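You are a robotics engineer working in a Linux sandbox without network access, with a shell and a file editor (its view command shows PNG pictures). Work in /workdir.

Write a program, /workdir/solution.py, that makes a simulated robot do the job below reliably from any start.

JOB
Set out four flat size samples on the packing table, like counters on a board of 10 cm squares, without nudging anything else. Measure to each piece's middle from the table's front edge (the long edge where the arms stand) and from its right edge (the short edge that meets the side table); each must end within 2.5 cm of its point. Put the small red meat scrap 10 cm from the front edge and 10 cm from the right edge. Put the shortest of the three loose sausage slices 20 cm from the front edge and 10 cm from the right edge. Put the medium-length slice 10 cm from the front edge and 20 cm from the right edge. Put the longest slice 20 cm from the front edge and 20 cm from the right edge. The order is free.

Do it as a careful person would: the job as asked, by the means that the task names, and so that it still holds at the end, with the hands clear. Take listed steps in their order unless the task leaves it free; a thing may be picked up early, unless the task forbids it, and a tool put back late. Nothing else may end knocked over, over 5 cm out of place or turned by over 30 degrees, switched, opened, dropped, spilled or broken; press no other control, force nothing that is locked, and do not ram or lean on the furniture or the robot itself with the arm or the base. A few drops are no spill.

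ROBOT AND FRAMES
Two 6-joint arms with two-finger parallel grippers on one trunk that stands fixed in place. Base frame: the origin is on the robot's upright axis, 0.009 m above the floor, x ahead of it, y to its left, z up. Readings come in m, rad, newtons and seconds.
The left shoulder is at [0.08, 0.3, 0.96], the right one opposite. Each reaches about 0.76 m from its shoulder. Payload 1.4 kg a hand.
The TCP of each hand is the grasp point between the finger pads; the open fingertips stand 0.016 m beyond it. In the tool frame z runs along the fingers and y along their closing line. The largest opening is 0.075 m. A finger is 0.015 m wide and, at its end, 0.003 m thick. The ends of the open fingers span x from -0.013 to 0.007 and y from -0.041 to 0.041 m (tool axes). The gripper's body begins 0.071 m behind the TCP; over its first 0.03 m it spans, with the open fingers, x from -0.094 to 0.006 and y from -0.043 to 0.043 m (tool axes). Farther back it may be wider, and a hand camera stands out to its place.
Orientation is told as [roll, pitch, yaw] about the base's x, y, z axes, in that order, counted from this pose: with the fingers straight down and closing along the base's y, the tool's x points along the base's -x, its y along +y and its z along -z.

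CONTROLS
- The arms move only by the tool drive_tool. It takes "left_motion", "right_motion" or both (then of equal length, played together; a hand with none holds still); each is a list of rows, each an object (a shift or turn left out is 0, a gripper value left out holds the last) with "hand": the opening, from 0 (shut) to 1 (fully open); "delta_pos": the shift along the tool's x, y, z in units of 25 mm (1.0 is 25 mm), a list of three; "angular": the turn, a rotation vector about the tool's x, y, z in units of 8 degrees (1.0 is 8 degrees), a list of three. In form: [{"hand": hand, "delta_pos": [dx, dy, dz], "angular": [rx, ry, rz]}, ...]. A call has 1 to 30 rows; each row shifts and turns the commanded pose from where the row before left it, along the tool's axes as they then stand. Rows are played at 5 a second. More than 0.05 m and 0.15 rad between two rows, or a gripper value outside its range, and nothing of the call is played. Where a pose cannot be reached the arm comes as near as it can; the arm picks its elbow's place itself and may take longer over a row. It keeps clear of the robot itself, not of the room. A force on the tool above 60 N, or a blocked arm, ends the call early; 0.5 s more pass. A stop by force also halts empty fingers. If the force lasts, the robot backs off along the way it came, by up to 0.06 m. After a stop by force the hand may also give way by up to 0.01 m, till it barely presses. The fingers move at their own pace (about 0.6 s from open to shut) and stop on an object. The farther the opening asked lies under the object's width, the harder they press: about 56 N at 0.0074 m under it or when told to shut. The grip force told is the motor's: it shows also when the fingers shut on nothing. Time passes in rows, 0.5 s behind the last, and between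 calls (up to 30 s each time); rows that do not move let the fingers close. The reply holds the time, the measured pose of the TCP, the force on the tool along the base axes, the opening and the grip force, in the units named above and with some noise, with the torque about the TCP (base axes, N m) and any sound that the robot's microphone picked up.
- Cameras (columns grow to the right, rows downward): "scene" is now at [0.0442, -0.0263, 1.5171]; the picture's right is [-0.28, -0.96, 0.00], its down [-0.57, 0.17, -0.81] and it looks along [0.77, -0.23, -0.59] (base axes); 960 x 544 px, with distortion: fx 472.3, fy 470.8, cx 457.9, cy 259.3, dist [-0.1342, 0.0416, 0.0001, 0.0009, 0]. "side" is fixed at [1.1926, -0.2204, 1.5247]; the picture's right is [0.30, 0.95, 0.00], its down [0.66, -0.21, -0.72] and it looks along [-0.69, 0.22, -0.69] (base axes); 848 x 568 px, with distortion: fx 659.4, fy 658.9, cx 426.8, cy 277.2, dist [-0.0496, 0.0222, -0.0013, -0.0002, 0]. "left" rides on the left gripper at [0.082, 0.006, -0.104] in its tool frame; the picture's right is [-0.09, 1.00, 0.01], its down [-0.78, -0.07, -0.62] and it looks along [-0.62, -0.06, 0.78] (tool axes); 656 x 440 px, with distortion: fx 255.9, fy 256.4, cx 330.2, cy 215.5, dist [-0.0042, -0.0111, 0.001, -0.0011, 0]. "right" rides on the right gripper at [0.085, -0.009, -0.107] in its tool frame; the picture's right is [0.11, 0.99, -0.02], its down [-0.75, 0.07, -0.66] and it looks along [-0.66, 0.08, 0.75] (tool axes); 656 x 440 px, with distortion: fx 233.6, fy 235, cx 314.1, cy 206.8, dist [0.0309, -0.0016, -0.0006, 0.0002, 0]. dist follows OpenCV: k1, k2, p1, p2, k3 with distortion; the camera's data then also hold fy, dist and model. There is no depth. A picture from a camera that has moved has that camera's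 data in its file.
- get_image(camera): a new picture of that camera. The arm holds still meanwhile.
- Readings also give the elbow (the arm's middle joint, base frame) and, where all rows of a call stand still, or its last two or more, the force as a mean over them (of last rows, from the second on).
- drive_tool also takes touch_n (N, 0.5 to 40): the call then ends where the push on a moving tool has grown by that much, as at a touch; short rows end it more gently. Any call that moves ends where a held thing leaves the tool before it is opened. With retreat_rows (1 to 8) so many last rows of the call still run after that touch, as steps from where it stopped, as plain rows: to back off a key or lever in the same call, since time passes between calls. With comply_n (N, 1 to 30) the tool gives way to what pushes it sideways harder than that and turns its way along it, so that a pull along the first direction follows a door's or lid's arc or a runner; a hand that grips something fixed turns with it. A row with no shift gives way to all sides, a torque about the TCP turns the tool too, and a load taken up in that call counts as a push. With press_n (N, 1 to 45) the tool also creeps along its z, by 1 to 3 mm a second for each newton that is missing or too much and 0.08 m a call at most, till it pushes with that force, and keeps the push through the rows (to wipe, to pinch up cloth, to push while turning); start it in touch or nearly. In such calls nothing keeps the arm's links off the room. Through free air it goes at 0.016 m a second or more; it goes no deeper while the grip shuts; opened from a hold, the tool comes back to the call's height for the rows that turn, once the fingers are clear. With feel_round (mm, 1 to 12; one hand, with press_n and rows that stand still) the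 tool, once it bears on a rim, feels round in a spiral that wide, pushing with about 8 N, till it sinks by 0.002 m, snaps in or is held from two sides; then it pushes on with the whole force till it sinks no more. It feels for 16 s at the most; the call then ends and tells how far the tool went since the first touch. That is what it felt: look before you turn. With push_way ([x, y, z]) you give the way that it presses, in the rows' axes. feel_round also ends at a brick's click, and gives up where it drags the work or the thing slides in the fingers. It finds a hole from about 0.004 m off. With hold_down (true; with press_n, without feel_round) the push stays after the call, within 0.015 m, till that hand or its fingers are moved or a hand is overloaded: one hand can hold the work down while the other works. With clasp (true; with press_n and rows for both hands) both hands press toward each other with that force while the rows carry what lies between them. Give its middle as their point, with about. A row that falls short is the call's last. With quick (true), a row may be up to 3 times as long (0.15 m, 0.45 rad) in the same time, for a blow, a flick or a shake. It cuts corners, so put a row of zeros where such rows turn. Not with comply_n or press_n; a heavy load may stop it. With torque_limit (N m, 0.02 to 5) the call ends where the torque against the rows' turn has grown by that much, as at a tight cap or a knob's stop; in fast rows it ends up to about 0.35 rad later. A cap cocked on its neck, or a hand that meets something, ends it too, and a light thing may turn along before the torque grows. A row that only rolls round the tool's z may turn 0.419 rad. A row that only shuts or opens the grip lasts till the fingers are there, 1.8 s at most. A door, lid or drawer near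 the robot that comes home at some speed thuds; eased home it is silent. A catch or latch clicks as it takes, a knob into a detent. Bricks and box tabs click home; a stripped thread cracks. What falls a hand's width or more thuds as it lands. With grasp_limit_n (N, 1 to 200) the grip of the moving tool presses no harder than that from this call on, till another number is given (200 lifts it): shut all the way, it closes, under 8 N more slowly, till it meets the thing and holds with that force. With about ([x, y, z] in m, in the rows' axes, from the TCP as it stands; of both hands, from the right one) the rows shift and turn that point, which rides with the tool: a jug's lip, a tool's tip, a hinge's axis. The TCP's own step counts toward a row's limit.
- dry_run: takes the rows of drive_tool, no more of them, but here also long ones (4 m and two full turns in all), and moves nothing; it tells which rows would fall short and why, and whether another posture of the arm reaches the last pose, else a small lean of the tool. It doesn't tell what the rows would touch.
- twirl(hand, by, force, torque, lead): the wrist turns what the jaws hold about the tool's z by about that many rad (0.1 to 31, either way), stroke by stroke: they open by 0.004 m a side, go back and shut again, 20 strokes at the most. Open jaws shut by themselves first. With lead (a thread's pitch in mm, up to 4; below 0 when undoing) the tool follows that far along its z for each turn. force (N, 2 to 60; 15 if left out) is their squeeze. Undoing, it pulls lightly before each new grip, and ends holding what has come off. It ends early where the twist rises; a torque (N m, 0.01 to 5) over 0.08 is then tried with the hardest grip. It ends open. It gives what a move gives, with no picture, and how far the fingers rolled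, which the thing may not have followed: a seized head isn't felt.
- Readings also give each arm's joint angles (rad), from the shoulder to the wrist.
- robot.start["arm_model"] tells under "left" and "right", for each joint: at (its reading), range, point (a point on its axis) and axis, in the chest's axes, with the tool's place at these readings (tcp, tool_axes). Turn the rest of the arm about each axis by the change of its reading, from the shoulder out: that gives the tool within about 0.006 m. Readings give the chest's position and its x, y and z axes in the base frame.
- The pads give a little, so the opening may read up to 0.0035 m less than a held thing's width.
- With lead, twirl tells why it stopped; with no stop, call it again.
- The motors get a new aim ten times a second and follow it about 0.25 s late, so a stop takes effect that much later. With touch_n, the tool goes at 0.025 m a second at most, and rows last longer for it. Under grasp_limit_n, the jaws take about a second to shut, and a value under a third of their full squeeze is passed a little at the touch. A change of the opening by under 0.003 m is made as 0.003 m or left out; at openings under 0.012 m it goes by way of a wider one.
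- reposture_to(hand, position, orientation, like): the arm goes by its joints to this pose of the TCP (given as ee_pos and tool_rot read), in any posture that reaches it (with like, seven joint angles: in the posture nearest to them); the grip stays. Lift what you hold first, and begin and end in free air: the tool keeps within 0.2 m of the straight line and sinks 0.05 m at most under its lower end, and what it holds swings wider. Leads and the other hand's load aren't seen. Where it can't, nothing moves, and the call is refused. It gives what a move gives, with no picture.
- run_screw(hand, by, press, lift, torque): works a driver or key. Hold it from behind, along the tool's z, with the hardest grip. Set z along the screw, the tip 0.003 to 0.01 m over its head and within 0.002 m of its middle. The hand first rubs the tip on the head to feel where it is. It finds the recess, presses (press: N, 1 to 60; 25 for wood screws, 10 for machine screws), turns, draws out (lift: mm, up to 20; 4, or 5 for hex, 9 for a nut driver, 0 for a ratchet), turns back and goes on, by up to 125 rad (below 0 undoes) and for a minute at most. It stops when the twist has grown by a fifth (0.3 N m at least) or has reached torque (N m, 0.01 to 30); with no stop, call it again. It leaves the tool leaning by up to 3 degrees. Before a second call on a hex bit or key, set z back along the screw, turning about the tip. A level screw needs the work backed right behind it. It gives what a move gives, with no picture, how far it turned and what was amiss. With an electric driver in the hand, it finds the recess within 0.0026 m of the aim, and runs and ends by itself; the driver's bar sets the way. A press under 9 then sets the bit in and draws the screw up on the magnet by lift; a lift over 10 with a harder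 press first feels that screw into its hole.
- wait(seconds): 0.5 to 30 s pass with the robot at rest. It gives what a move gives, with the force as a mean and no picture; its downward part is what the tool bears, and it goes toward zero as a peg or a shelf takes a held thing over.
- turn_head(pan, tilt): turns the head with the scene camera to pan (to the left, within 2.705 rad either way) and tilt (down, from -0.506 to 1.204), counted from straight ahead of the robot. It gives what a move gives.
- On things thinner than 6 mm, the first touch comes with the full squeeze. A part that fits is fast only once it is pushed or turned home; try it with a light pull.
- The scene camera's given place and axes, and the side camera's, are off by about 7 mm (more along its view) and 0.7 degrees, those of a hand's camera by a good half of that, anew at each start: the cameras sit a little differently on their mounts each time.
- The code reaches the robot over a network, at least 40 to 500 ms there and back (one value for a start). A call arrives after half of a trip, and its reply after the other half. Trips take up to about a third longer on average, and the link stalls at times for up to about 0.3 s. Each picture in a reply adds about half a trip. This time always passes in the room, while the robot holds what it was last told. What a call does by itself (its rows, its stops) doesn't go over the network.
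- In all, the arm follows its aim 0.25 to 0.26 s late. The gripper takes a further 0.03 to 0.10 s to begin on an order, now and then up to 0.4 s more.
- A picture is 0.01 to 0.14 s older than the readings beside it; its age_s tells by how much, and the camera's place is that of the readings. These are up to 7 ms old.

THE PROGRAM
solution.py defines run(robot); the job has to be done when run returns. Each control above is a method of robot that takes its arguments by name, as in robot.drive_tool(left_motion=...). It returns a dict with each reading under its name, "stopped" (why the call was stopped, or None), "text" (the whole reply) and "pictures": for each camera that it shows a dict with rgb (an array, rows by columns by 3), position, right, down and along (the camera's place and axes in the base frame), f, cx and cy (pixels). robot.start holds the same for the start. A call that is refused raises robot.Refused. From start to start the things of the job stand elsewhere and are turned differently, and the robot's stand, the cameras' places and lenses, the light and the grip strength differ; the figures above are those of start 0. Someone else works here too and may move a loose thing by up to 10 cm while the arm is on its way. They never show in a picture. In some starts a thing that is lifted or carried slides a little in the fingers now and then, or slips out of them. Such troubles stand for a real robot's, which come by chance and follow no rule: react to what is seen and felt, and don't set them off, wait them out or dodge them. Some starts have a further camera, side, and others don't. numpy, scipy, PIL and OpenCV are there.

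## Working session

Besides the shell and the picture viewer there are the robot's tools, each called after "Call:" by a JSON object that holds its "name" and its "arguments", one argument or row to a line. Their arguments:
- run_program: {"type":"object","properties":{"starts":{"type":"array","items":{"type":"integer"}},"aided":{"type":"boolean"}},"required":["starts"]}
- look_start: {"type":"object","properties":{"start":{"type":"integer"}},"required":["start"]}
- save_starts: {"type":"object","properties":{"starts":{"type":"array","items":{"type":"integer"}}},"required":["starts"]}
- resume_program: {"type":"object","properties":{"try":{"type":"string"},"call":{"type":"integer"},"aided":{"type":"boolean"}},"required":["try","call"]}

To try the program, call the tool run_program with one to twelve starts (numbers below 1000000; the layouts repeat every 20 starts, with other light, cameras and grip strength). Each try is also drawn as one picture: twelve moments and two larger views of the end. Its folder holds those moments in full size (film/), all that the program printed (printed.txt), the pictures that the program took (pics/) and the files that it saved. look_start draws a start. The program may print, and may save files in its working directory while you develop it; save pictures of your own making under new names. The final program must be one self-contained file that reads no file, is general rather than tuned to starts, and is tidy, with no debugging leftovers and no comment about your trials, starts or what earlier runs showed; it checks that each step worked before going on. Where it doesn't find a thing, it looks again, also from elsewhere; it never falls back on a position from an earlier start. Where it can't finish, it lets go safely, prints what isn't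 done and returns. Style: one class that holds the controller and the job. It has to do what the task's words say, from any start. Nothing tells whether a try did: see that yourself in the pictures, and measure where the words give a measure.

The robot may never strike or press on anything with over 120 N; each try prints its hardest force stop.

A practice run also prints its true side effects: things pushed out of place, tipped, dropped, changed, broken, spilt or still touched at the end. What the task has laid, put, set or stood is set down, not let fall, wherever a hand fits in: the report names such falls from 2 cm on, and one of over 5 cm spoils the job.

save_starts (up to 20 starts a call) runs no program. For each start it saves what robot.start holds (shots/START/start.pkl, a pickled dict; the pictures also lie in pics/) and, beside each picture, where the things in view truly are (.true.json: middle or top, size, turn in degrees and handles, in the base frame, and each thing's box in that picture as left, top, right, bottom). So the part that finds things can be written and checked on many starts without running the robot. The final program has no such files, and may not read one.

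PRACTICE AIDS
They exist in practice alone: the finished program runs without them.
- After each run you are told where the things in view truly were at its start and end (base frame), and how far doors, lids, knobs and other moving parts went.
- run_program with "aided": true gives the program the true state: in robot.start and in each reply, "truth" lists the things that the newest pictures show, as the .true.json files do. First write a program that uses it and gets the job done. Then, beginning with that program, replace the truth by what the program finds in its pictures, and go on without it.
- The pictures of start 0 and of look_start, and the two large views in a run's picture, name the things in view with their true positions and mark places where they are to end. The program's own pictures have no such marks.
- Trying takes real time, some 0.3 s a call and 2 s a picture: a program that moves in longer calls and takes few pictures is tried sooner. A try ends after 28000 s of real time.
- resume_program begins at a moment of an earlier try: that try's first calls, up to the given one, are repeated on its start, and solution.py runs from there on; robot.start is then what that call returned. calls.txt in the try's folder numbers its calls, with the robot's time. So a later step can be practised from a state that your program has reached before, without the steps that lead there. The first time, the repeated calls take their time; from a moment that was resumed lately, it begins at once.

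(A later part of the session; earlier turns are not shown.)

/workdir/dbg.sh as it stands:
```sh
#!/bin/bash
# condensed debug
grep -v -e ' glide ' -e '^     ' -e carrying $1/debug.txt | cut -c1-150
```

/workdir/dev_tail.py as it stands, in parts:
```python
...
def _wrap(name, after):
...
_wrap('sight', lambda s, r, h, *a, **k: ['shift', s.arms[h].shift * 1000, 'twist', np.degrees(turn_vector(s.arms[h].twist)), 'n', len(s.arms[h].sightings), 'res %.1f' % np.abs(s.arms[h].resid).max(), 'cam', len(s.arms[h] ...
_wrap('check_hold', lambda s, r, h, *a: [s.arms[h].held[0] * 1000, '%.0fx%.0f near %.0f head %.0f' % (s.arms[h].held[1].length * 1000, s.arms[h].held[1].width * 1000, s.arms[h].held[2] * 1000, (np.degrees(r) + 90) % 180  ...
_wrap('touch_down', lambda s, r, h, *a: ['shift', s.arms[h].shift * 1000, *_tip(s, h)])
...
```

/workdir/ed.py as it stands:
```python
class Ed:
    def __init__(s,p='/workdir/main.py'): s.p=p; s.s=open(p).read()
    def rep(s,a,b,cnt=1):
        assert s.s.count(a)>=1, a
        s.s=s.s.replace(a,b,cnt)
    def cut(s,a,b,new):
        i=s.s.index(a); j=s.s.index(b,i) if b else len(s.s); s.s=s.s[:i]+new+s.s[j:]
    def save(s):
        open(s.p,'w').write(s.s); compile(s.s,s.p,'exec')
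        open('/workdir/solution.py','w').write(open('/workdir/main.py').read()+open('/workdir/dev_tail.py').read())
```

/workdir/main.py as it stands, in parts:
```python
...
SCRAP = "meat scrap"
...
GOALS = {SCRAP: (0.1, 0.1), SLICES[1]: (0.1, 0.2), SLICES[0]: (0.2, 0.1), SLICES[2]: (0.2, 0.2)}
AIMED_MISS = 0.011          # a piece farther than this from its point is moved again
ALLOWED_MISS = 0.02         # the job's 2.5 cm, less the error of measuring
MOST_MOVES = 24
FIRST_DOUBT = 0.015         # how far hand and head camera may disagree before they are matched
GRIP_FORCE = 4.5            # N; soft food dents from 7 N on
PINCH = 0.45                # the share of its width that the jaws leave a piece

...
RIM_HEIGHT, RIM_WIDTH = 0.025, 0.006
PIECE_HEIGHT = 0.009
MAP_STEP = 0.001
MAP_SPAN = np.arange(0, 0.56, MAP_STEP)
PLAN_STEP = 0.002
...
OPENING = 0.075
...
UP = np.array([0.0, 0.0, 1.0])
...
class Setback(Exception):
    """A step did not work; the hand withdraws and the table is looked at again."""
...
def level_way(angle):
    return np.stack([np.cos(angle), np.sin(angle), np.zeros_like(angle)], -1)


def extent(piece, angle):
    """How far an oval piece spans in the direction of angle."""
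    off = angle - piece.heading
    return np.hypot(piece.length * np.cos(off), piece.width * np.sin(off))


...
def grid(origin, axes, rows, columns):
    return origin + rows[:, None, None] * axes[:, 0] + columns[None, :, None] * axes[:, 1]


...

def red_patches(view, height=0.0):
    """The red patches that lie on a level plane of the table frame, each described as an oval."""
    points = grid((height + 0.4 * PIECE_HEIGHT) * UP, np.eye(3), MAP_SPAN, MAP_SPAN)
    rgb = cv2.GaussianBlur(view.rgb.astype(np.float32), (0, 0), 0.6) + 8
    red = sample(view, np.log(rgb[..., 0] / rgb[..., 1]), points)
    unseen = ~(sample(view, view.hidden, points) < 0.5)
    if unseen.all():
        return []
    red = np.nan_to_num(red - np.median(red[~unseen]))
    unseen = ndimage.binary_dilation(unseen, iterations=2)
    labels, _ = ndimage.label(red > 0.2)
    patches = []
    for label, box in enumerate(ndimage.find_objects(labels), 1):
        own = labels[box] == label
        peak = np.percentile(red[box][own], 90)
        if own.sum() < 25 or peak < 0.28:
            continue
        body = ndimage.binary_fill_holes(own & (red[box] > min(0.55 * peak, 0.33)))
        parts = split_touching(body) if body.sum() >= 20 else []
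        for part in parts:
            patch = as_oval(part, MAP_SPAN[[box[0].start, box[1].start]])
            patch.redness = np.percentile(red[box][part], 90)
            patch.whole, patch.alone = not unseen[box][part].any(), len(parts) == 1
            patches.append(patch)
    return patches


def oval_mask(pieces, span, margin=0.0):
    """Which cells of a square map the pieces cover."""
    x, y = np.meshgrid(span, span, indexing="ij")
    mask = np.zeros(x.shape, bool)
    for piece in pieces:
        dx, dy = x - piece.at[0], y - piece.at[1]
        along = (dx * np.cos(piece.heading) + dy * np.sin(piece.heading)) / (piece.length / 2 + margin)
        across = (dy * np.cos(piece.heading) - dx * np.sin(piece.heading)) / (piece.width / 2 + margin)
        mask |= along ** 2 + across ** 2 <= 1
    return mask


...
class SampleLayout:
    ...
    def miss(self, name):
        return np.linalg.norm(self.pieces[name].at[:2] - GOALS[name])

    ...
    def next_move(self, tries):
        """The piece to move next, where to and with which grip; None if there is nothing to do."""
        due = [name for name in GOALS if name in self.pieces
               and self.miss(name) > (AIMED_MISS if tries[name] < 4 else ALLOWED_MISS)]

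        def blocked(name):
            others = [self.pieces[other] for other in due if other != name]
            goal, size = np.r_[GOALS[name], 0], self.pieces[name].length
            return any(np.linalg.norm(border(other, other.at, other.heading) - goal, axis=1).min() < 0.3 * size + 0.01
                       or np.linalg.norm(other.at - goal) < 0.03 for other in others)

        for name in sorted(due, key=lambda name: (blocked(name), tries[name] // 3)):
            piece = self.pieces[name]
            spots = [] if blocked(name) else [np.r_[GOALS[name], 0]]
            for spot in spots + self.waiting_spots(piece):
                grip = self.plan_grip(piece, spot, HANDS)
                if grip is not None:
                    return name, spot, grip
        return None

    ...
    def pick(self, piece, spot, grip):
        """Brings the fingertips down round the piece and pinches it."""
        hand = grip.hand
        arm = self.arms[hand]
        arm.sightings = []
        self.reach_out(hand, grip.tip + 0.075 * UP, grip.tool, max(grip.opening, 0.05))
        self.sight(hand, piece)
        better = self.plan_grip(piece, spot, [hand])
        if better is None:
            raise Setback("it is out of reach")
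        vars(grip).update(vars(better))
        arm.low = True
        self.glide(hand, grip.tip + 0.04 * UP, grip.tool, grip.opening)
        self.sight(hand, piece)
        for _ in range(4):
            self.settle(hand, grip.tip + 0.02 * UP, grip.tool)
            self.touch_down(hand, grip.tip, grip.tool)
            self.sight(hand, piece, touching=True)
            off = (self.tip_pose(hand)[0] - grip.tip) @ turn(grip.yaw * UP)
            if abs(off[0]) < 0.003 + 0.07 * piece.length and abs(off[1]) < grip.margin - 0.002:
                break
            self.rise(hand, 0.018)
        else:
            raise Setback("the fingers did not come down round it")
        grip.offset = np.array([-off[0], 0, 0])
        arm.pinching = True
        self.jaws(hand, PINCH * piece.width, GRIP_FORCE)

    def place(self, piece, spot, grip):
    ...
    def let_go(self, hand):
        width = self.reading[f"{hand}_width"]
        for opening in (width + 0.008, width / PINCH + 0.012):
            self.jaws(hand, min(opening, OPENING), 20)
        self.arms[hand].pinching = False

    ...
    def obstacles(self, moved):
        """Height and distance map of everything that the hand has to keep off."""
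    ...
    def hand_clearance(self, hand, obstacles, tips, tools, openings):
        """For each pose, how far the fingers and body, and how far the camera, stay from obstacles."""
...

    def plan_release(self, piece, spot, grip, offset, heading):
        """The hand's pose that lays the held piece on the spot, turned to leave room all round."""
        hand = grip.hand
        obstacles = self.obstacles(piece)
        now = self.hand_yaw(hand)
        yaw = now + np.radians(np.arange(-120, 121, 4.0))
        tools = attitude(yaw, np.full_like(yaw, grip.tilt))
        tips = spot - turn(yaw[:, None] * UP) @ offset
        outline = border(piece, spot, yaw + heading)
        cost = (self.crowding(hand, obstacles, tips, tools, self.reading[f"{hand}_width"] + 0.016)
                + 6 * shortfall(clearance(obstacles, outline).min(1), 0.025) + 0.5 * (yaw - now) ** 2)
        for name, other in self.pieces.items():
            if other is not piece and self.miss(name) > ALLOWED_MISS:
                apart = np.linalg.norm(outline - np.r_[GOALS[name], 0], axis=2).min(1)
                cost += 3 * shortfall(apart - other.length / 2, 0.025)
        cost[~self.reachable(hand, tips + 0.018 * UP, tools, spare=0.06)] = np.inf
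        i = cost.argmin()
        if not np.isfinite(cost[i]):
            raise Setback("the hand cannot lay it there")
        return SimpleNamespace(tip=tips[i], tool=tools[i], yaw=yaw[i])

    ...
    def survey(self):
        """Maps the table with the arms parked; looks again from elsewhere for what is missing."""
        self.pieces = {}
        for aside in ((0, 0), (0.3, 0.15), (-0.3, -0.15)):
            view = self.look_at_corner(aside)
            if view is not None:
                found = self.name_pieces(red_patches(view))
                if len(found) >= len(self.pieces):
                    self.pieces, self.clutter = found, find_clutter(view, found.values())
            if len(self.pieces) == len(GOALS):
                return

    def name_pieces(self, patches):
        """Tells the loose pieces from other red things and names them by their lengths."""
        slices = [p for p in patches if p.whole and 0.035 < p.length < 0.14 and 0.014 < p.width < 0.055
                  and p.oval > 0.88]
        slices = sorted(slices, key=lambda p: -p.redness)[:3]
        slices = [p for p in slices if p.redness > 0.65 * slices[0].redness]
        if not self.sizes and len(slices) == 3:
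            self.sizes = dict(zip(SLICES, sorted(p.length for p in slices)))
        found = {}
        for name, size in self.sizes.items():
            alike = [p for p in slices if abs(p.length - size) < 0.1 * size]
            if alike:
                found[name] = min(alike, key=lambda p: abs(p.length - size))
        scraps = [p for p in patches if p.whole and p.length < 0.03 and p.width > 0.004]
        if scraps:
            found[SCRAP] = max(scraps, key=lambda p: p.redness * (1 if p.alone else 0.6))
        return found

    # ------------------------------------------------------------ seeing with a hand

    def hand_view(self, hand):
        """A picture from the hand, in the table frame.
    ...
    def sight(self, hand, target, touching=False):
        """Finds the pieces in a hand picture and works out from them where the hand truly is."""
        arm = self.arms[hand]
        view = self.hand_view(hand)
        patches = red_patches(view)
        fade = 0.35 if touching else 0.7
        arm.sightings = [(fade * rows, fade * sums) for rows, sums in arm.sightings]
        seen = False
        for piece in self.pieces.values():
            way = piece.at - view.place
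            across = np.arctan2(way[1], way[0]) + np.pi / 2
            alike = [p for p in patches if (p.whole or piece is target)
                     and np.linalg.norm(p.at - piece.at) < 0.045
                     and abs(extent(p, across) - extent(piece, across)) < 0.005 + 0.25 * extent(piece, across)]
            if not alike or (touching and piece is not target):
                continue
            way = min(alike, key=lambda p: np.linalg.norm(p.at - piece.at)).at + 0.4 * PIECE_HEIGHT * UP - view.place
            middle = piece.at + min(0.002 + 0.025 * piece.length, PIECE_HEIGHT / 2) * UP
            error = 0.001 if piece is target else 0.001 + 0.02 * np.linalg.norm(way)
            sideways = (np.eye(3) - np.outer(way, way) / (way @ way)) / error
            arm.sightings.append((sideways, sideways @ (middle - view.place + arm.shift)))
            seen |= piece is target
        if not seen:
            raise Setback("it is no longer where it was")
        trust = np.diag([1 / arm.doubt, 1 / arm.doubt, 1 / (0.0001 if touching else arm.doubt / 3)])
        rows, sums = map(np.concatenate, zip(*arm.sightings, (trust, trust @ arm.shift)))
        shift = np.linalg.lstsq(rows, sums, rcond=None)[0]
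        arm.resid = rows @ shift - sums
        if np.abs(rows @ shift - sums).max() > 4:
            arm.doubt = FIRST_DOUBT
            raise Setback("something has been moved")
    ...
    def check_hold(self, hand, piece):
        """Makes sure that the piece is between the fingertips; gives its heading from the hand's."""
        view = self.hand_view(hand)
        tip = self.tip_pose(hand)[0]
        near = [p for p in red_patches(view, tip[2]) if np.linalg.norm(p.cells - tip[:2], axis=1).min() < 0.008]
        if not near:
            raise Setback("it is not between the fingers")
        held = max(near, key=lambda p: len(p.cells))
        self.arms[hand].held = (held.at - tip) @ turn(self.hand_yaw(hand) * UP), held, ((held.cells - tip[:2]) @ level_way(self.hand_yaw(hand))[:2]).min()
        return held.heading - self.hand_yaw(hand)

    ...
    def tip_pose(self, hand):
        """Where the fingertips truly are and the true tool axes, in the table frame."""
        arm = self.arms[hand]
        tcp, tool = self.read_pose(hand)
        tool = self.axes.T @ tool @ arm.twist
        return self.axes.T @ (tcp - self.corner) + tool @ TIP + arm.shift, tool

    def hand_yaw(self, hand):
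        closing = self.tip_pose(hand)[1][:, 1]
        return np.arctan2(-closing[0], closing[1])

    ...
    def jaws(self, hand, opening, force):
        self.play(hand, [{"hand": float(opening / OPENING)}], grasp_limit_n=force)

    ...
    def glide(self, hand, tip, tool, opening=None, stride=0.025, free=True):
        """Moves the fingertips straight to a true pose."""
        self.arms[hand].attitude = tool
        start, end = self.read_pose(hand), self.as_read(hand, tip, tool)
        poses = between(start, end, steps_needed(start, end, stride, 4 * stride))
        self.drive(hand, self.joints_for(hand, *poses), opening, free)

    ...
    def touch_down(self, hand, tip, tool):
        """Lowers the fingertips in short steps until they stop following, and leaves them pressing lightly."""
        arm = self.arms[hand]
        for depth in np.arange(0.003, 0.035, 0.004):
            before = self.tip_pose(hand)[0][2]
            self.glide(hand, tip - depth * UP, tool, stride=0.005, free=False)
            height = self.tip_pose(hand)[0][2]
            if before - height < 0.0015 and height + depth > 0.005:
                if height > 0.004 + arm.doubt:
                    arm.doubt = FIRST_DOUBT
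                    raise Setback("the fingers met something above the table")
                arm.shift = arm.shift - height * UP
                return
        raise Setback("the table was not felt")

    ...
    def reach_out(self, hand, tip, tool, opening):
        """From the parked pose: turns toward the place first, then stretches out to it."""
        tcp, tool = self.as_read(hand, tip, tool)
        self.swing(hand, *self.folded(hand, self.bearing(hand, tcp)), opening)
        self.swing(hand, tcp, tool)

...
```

View /tmp/m.png

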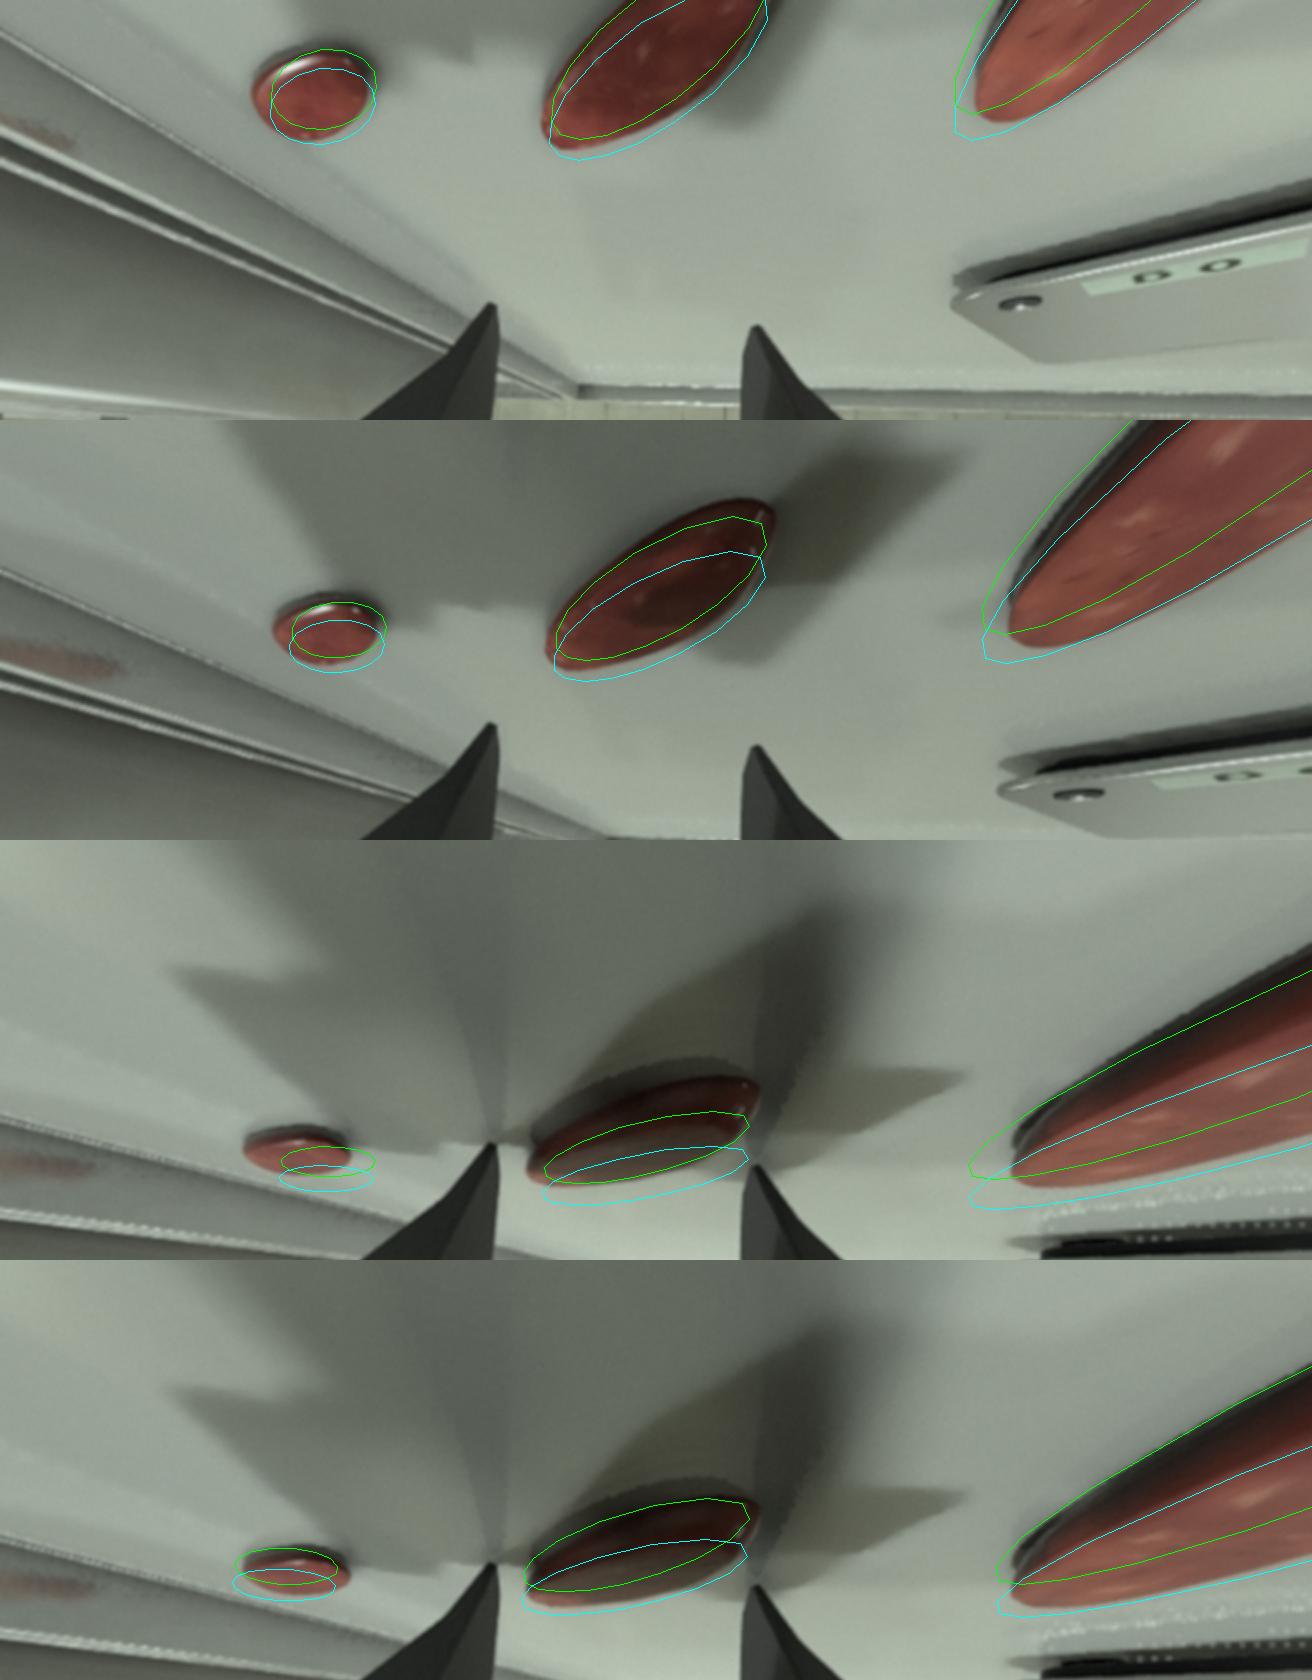

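```bash
cd /workdir && python3 - <<'EOF'
from ed import Ed
e=Ed()
e.rep('''def red_patches(view, height=0.0):
    """The red patches that lie on a level plane of the table frame, each described as an oval."""
    points = grid((height + 0.4 * PIECE_HEIGHT) * UP, np.eye(3), MAP_SPAN, MAP_SPAN)''','''def red_patches(view, height):
    """The red patches that lie on a level plane of the table frame, each described as an oval."""
    points = grid(height * UP, np.eye(3), MAP_SPAN, MAP_SPAN)''')
e.rep("self.name_pieces(red_patches(view))","self.name_pieces(red_patches(view, 0.4 * PIECE_HEIGHT))")
e.rep('''            patch.whole, patch.alone = not unseen[box][part].any(), len(parts) == 1
''','''            patch.cut = unseen[box][part]
            patch.whole, patch.alone = not patch.cut.any(), len(parts) == 1
''')
e.rep('''def oval_mask(''','''def match_outline(piece, patch, eye):
    """A point of the piece and where the patch shows it from the eye; None if their shapes differ.

    From low down the top of a slice mirrors the room, so only its near outline counts.
    """
    toward = np.arctan2(*(eye - patch.at)[1::-1])
    if piece.firm:
        return (piece.at, patch.at) if abs(extent(patch, toward + np.pi / 2) - piece.length) < 0.012 else None
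    angles = toward + np.radians(np.arange(-90, 91, 15))
    ways = level_way(angles)[:, :2]
    outermost = (patch.cells @ ways.T).argmax(0)
    reach = (patch.cells[outermost] * ways).sum(1) - extent(piece, angles) / 2
    plain = ~patch.cut[outermost]
    if plain.sum() < 8:
        return None
    middle = np.linalg.lstsq(ways[plain], reach[plain], rcond=None)[0]
    if np.std((ways @ middle - reach)[plain]) > 0.001 + 0.025 * piece.length:
        return None
    edge = extent(piece, toward) / 2 * level_way(toward)
    return piece.at + edge, np.r_[middle, 0] + edge


def oval_mask(''')
e.cut("        patches = red_patches(view)\n","        if not seen:",'''        patches = red_patches(view, OUTLINE_HEIGHT)
        fade = 0.35 if touching else 0.6
        arm.sightings = [(fade * rows, fade * sums) for rows, sums in arm.sightings]
        seen = False
        for piece in [target] if touching else self.pieces.values():
            matches = [match_outline(piece, patch, view.place) for patch in patches if patch.whole or piece is target]
            matches = [pair for pair in matches if pair and np.linalg.norm(pair[0] - pair[1]) < 0.015 + 2 * arm.doubt]
            if not matches:
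                continue
            point, image = min(matches, key=lambda pair: np.linalg.norm(pair[0] - pair[1])) + OUTLINE_HEIGHT * UP
            way = image - view.place
            error = 0.0015 if piece is target else 0.001 + 0.02 * np.linalg.norm(way)
            sideways = (np.eye(3) - np.outer(way, way) / (way @ way)) / error
            arm.sightings.append((sideways, sideways @ (point - view.place + arm.shift)))
            seen |= piece is target
''')
e.rep('''PIECE_HEIGHT = 0.009
''','''PIECE_HEIGHT = 0.009
OUTLINE_HEIGHT = 0.002      # of a piece's near outline as a hand's camera sees it
''')
e.rep('''            found[SCRAP] = max(scraps, key=lambda p: p.redness * (1 if p.alone else 0.6))
''','''            found[SCRAP] = max(scraps, key=lambda p: p.redness * (1 if p.alone else 0.6))
        for name, piece in found.items():
            piece.firm = name == SCRAP
''')
e.rep("self.reach_out(hand, grip.tip + 0.075 * UP, grip.tool,","self.reach_out(hand, self.lookout(piece, grip, 0.075), grip.tool,")
e.rep("self.glide(hand, grip.tip + 0.04 * UP, grip.tool, grip.opening)","self.glide(hand, self.lookout(piece, grip, 0.04), grip.tool, grip.opening)")
e.rep("abs(off[0]) < 0.003 + 0.07 * piece.length","abs(off[0]) < 0.002 + 0.13 * piece.length")
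e.rep('''        arm.pinching = True
        self.jaws(hand, PINCH * piece.width, GRIP_FORCE)
''','''        self.pinch(hand, piece)

    def pinch(self, hand, piece):
        """Shuts the jaws on a firm piece up to a gentle force, on a soft one part of the way."""
        self.arms[hand].pinching = True
        if not piece.firm:
            self.jaws(hand, PINCH * piece.width, JAW_FORCE)
            return
        span = extent(piece, self.hand_yaw(hand) + np.pi / 2)
        self.jaws(hand, span + 0.008, JAW_FORCE)
        for depth in (0.003, 0.001, -0.001):
            self.jaws(hand, 0, GRIP_FORCE)
            if self.reading[f"{hand}_width"] < span + 0.003:
                return
            tip = self.tip_pose(hand)[0]
            self.glide(hand, np.r_[tip[:2], -depth], self.arms[hand].attitude, free=False)
''')
e.rep('''GRIP_FORCE = 4.5            # N; soft food dents from 7 N on
PINCH = 0.45                # the share of its width that the jaws leave a piece''','''GRIP_FORCE = 6              # N; soft food dents from 7 N on
JAW_FORCE = 20              # N; slides the fingertips over the table
PINCH = 0.45                # the share of its width that the jaws leave a soft slice''')
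e.rep("self.jaws(hand, min(opening, OPENING), 20)","self.jaws(hand, min(opening, OPENING), JAW_FORCE)")
e.rep('''        view = self.hand_view(hand)
        tip = self.tip_pose(hand)[0]
        near =''','''        if piece.firm:
            if self.reading[f"{hand}_width"] < 0.003:
                raise Setback("it is not between the fingers")
            return 0.0
        view = self.hand_view(hand)
        tip = self.tip_pose(hand)[0]
        near =''')
e.rep("red_patches(view, tip[2]) if","red_patches(view, tip[2] + OUTLINE_HEIGHT) if")
e.rep('''    def plan_release(''','''    def lookout(self, piece, grip, height):
        """A place at this height from which the hand sees all of the piece, as far as there is room."""
        places = grip.tip + height * (UP - np.array([0.8, 0.4, 0])[:, None] * level_way(grip.yaw))
        room = self.hand_clearance(grip.hand, self.obstacles(piece), places, np.tile(grip.tool, (3, 1, 1)), OPENING)
        return places[np.minimum(np.min(room, 0), 0.015).argmax()]

    def plan_release(''')
e.rep("and self.miss(name) > (AIMED_MISS if tries[name] < 4 else ALLOWED_MISS)]","and self.miss(name) > min(AIMED_MISS + 0.003 * tries[name], ALLOWED_MISS)]")
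e.rep("AIMED_MISS = 0.011          # a piece farther than this from its point is moved again","AIMED_MISS = 0.009          # grows with each move of a piece; one that lies farther off is moved")
e.rep("ALLOWED_MISS = 0.02 ","ALLOWED_MISS = 0.018")
e.rep("np.arange(0.003, 0.035, 0.004)","np.arange(0.002, 0.035, 0.003)")
e.rep("before - height < 0.0015 and height + depth > 0.005","before - height < 0.001 and height + depth > 0.005")
e.save()
d=Ed('/workdir/dev_tail.py')
d.rep("_wrap('check_hold', lambda s, r, h, *a: [","_wrap('check_hold', lambda s, r, h, p: [s.reading[h + '_width'], s.reading[h + '_finger_force']] if p.firm else [")
d.rep("SIDE and s.robot","SIDE and 'side' in s.robot.start['pictures'] and s.robot")
d.save()
EOF
```

```text
(no output)
```

Call:
{"name": "run_program", "arguments": {
  "starts": [0]
}}

```text
start 0: the program ran to its end; ended at 743 s after 502 calls; force stops 0; side effects: none; picture: runs/012_start0/film.png
truly, at the start (base frame, m): sausage scrap middle [0.599, -0.213, 0.844], turned 113.0 degrees; packing table top [0.822, 0.59, 0.841], turned -90.0 degrees; loose sausage slice middle [0.675, -0.329, 0.844]; loose sausage slice middle [0.677, -0.219, 0.845]; loose sausage slice middle [0.656, -0.109, 0.846]; slice of the part-filled pouch middle [0.497, -0.069, 0.853]; slice of the part-filled pouch middle [0.504, -0.061, 0.846]; slice of the part-filled pouch middle [0.523, -0.054, 0.853]; part-filled pouch middle [0.516, -0.026, 0.853]; slice of the part-filled pouch middle [0.525, -0.035, 0.846]; slice of the part-filled pouch middle [0.542, -0.032, 0.853]; slice of the part-filled pouch middle [0.548, -0.012, 0.846]; slice of the part-filled pouch middle [0.56, -0.009, 0.853]; top pouch of the fan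 middle [0.596, 0.494, 0.844]; lower pouch of the fan middle [0.599, 0.491, 0.842]; lower pouch of the fan middle [0.612, 0.476, 0.843]
truly, at the end (base frame, m): sausage scrap middle [0.508, -0.306, 0.844], turned 128.0 degrees; loose sausage slice middle [0.674, -0.33, 0.845]; loose sausage slice middle [0.506, -0.22, 0.846]; loose sausage slice middle [0.608, -0.2, 0.846]; top pouch of the fan middle [0.596, 0.494, 0.844]; lower pouch of the fan middle [0.599, 0.491, 0.842]; lower pouch of the fan middle [0.61, 0.484, 0.843]; lower pouch of the fan middle [0.612, 0.476, 0.843]; lower pouch of the fan middle [0.613, 0.475, 0.842]
truly, parts that move: kitchen scale tare button slides from 0 (shut) to 2 (open) mm: -0 at the start, -0 to -0 on the way, -0 at the end
Setback with the medium slice: it is no longer where it was.
Setback with the shortest slice: stopped in row 1 (right hand): the held thing left the tool; the commanded pose is now the measured one.
Setback with the medium slice: it is no longer where it was.
Setback with the shortest slice: stopped in row 3 (right hand): the held thing left the tool; the commanded pose is now the measured one.
Setback with the shortest slice: stopped in row 1 (right hand): the held thing left the tool; the commanded pose is now the measured one.
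Setback with the longest slice: it is no longer where it was.
Setback with the longest slice: it is no longer where it was.
Setback with the longest slice: it is no longer where it was.
Setback with the longest slice: it is no longer where it was.
Setback with the longest slice: it is no longer where it was.
Setback with the longest slice: it is no longer where it was.
Setback with the longest slice: it is no longer where it was.
Setback with the longest slice: it is no longer where it was.
Setback with the longest slice: it is no longer where it was.
Setback with the longest slice: it is no longer where it was.
Setback with the longest slice: it is no longer where it was.
Setback with the longest slice: it is no longer where it was.
Setback with the longest slice: it is no longer where it was.
Setback with the longest slice: it is no longer where it was.
Setback with the longest slice: it is no longer where it was.
Setback with the longest slice: it is no longer where it was.
The meat scrap lies 0.9 cm from its point.
The medium slice lies 1.6 cm from its point.
Not done: the shortest slice was not found.
Not done: the longest slice lies 9.5 cm from its point.
```

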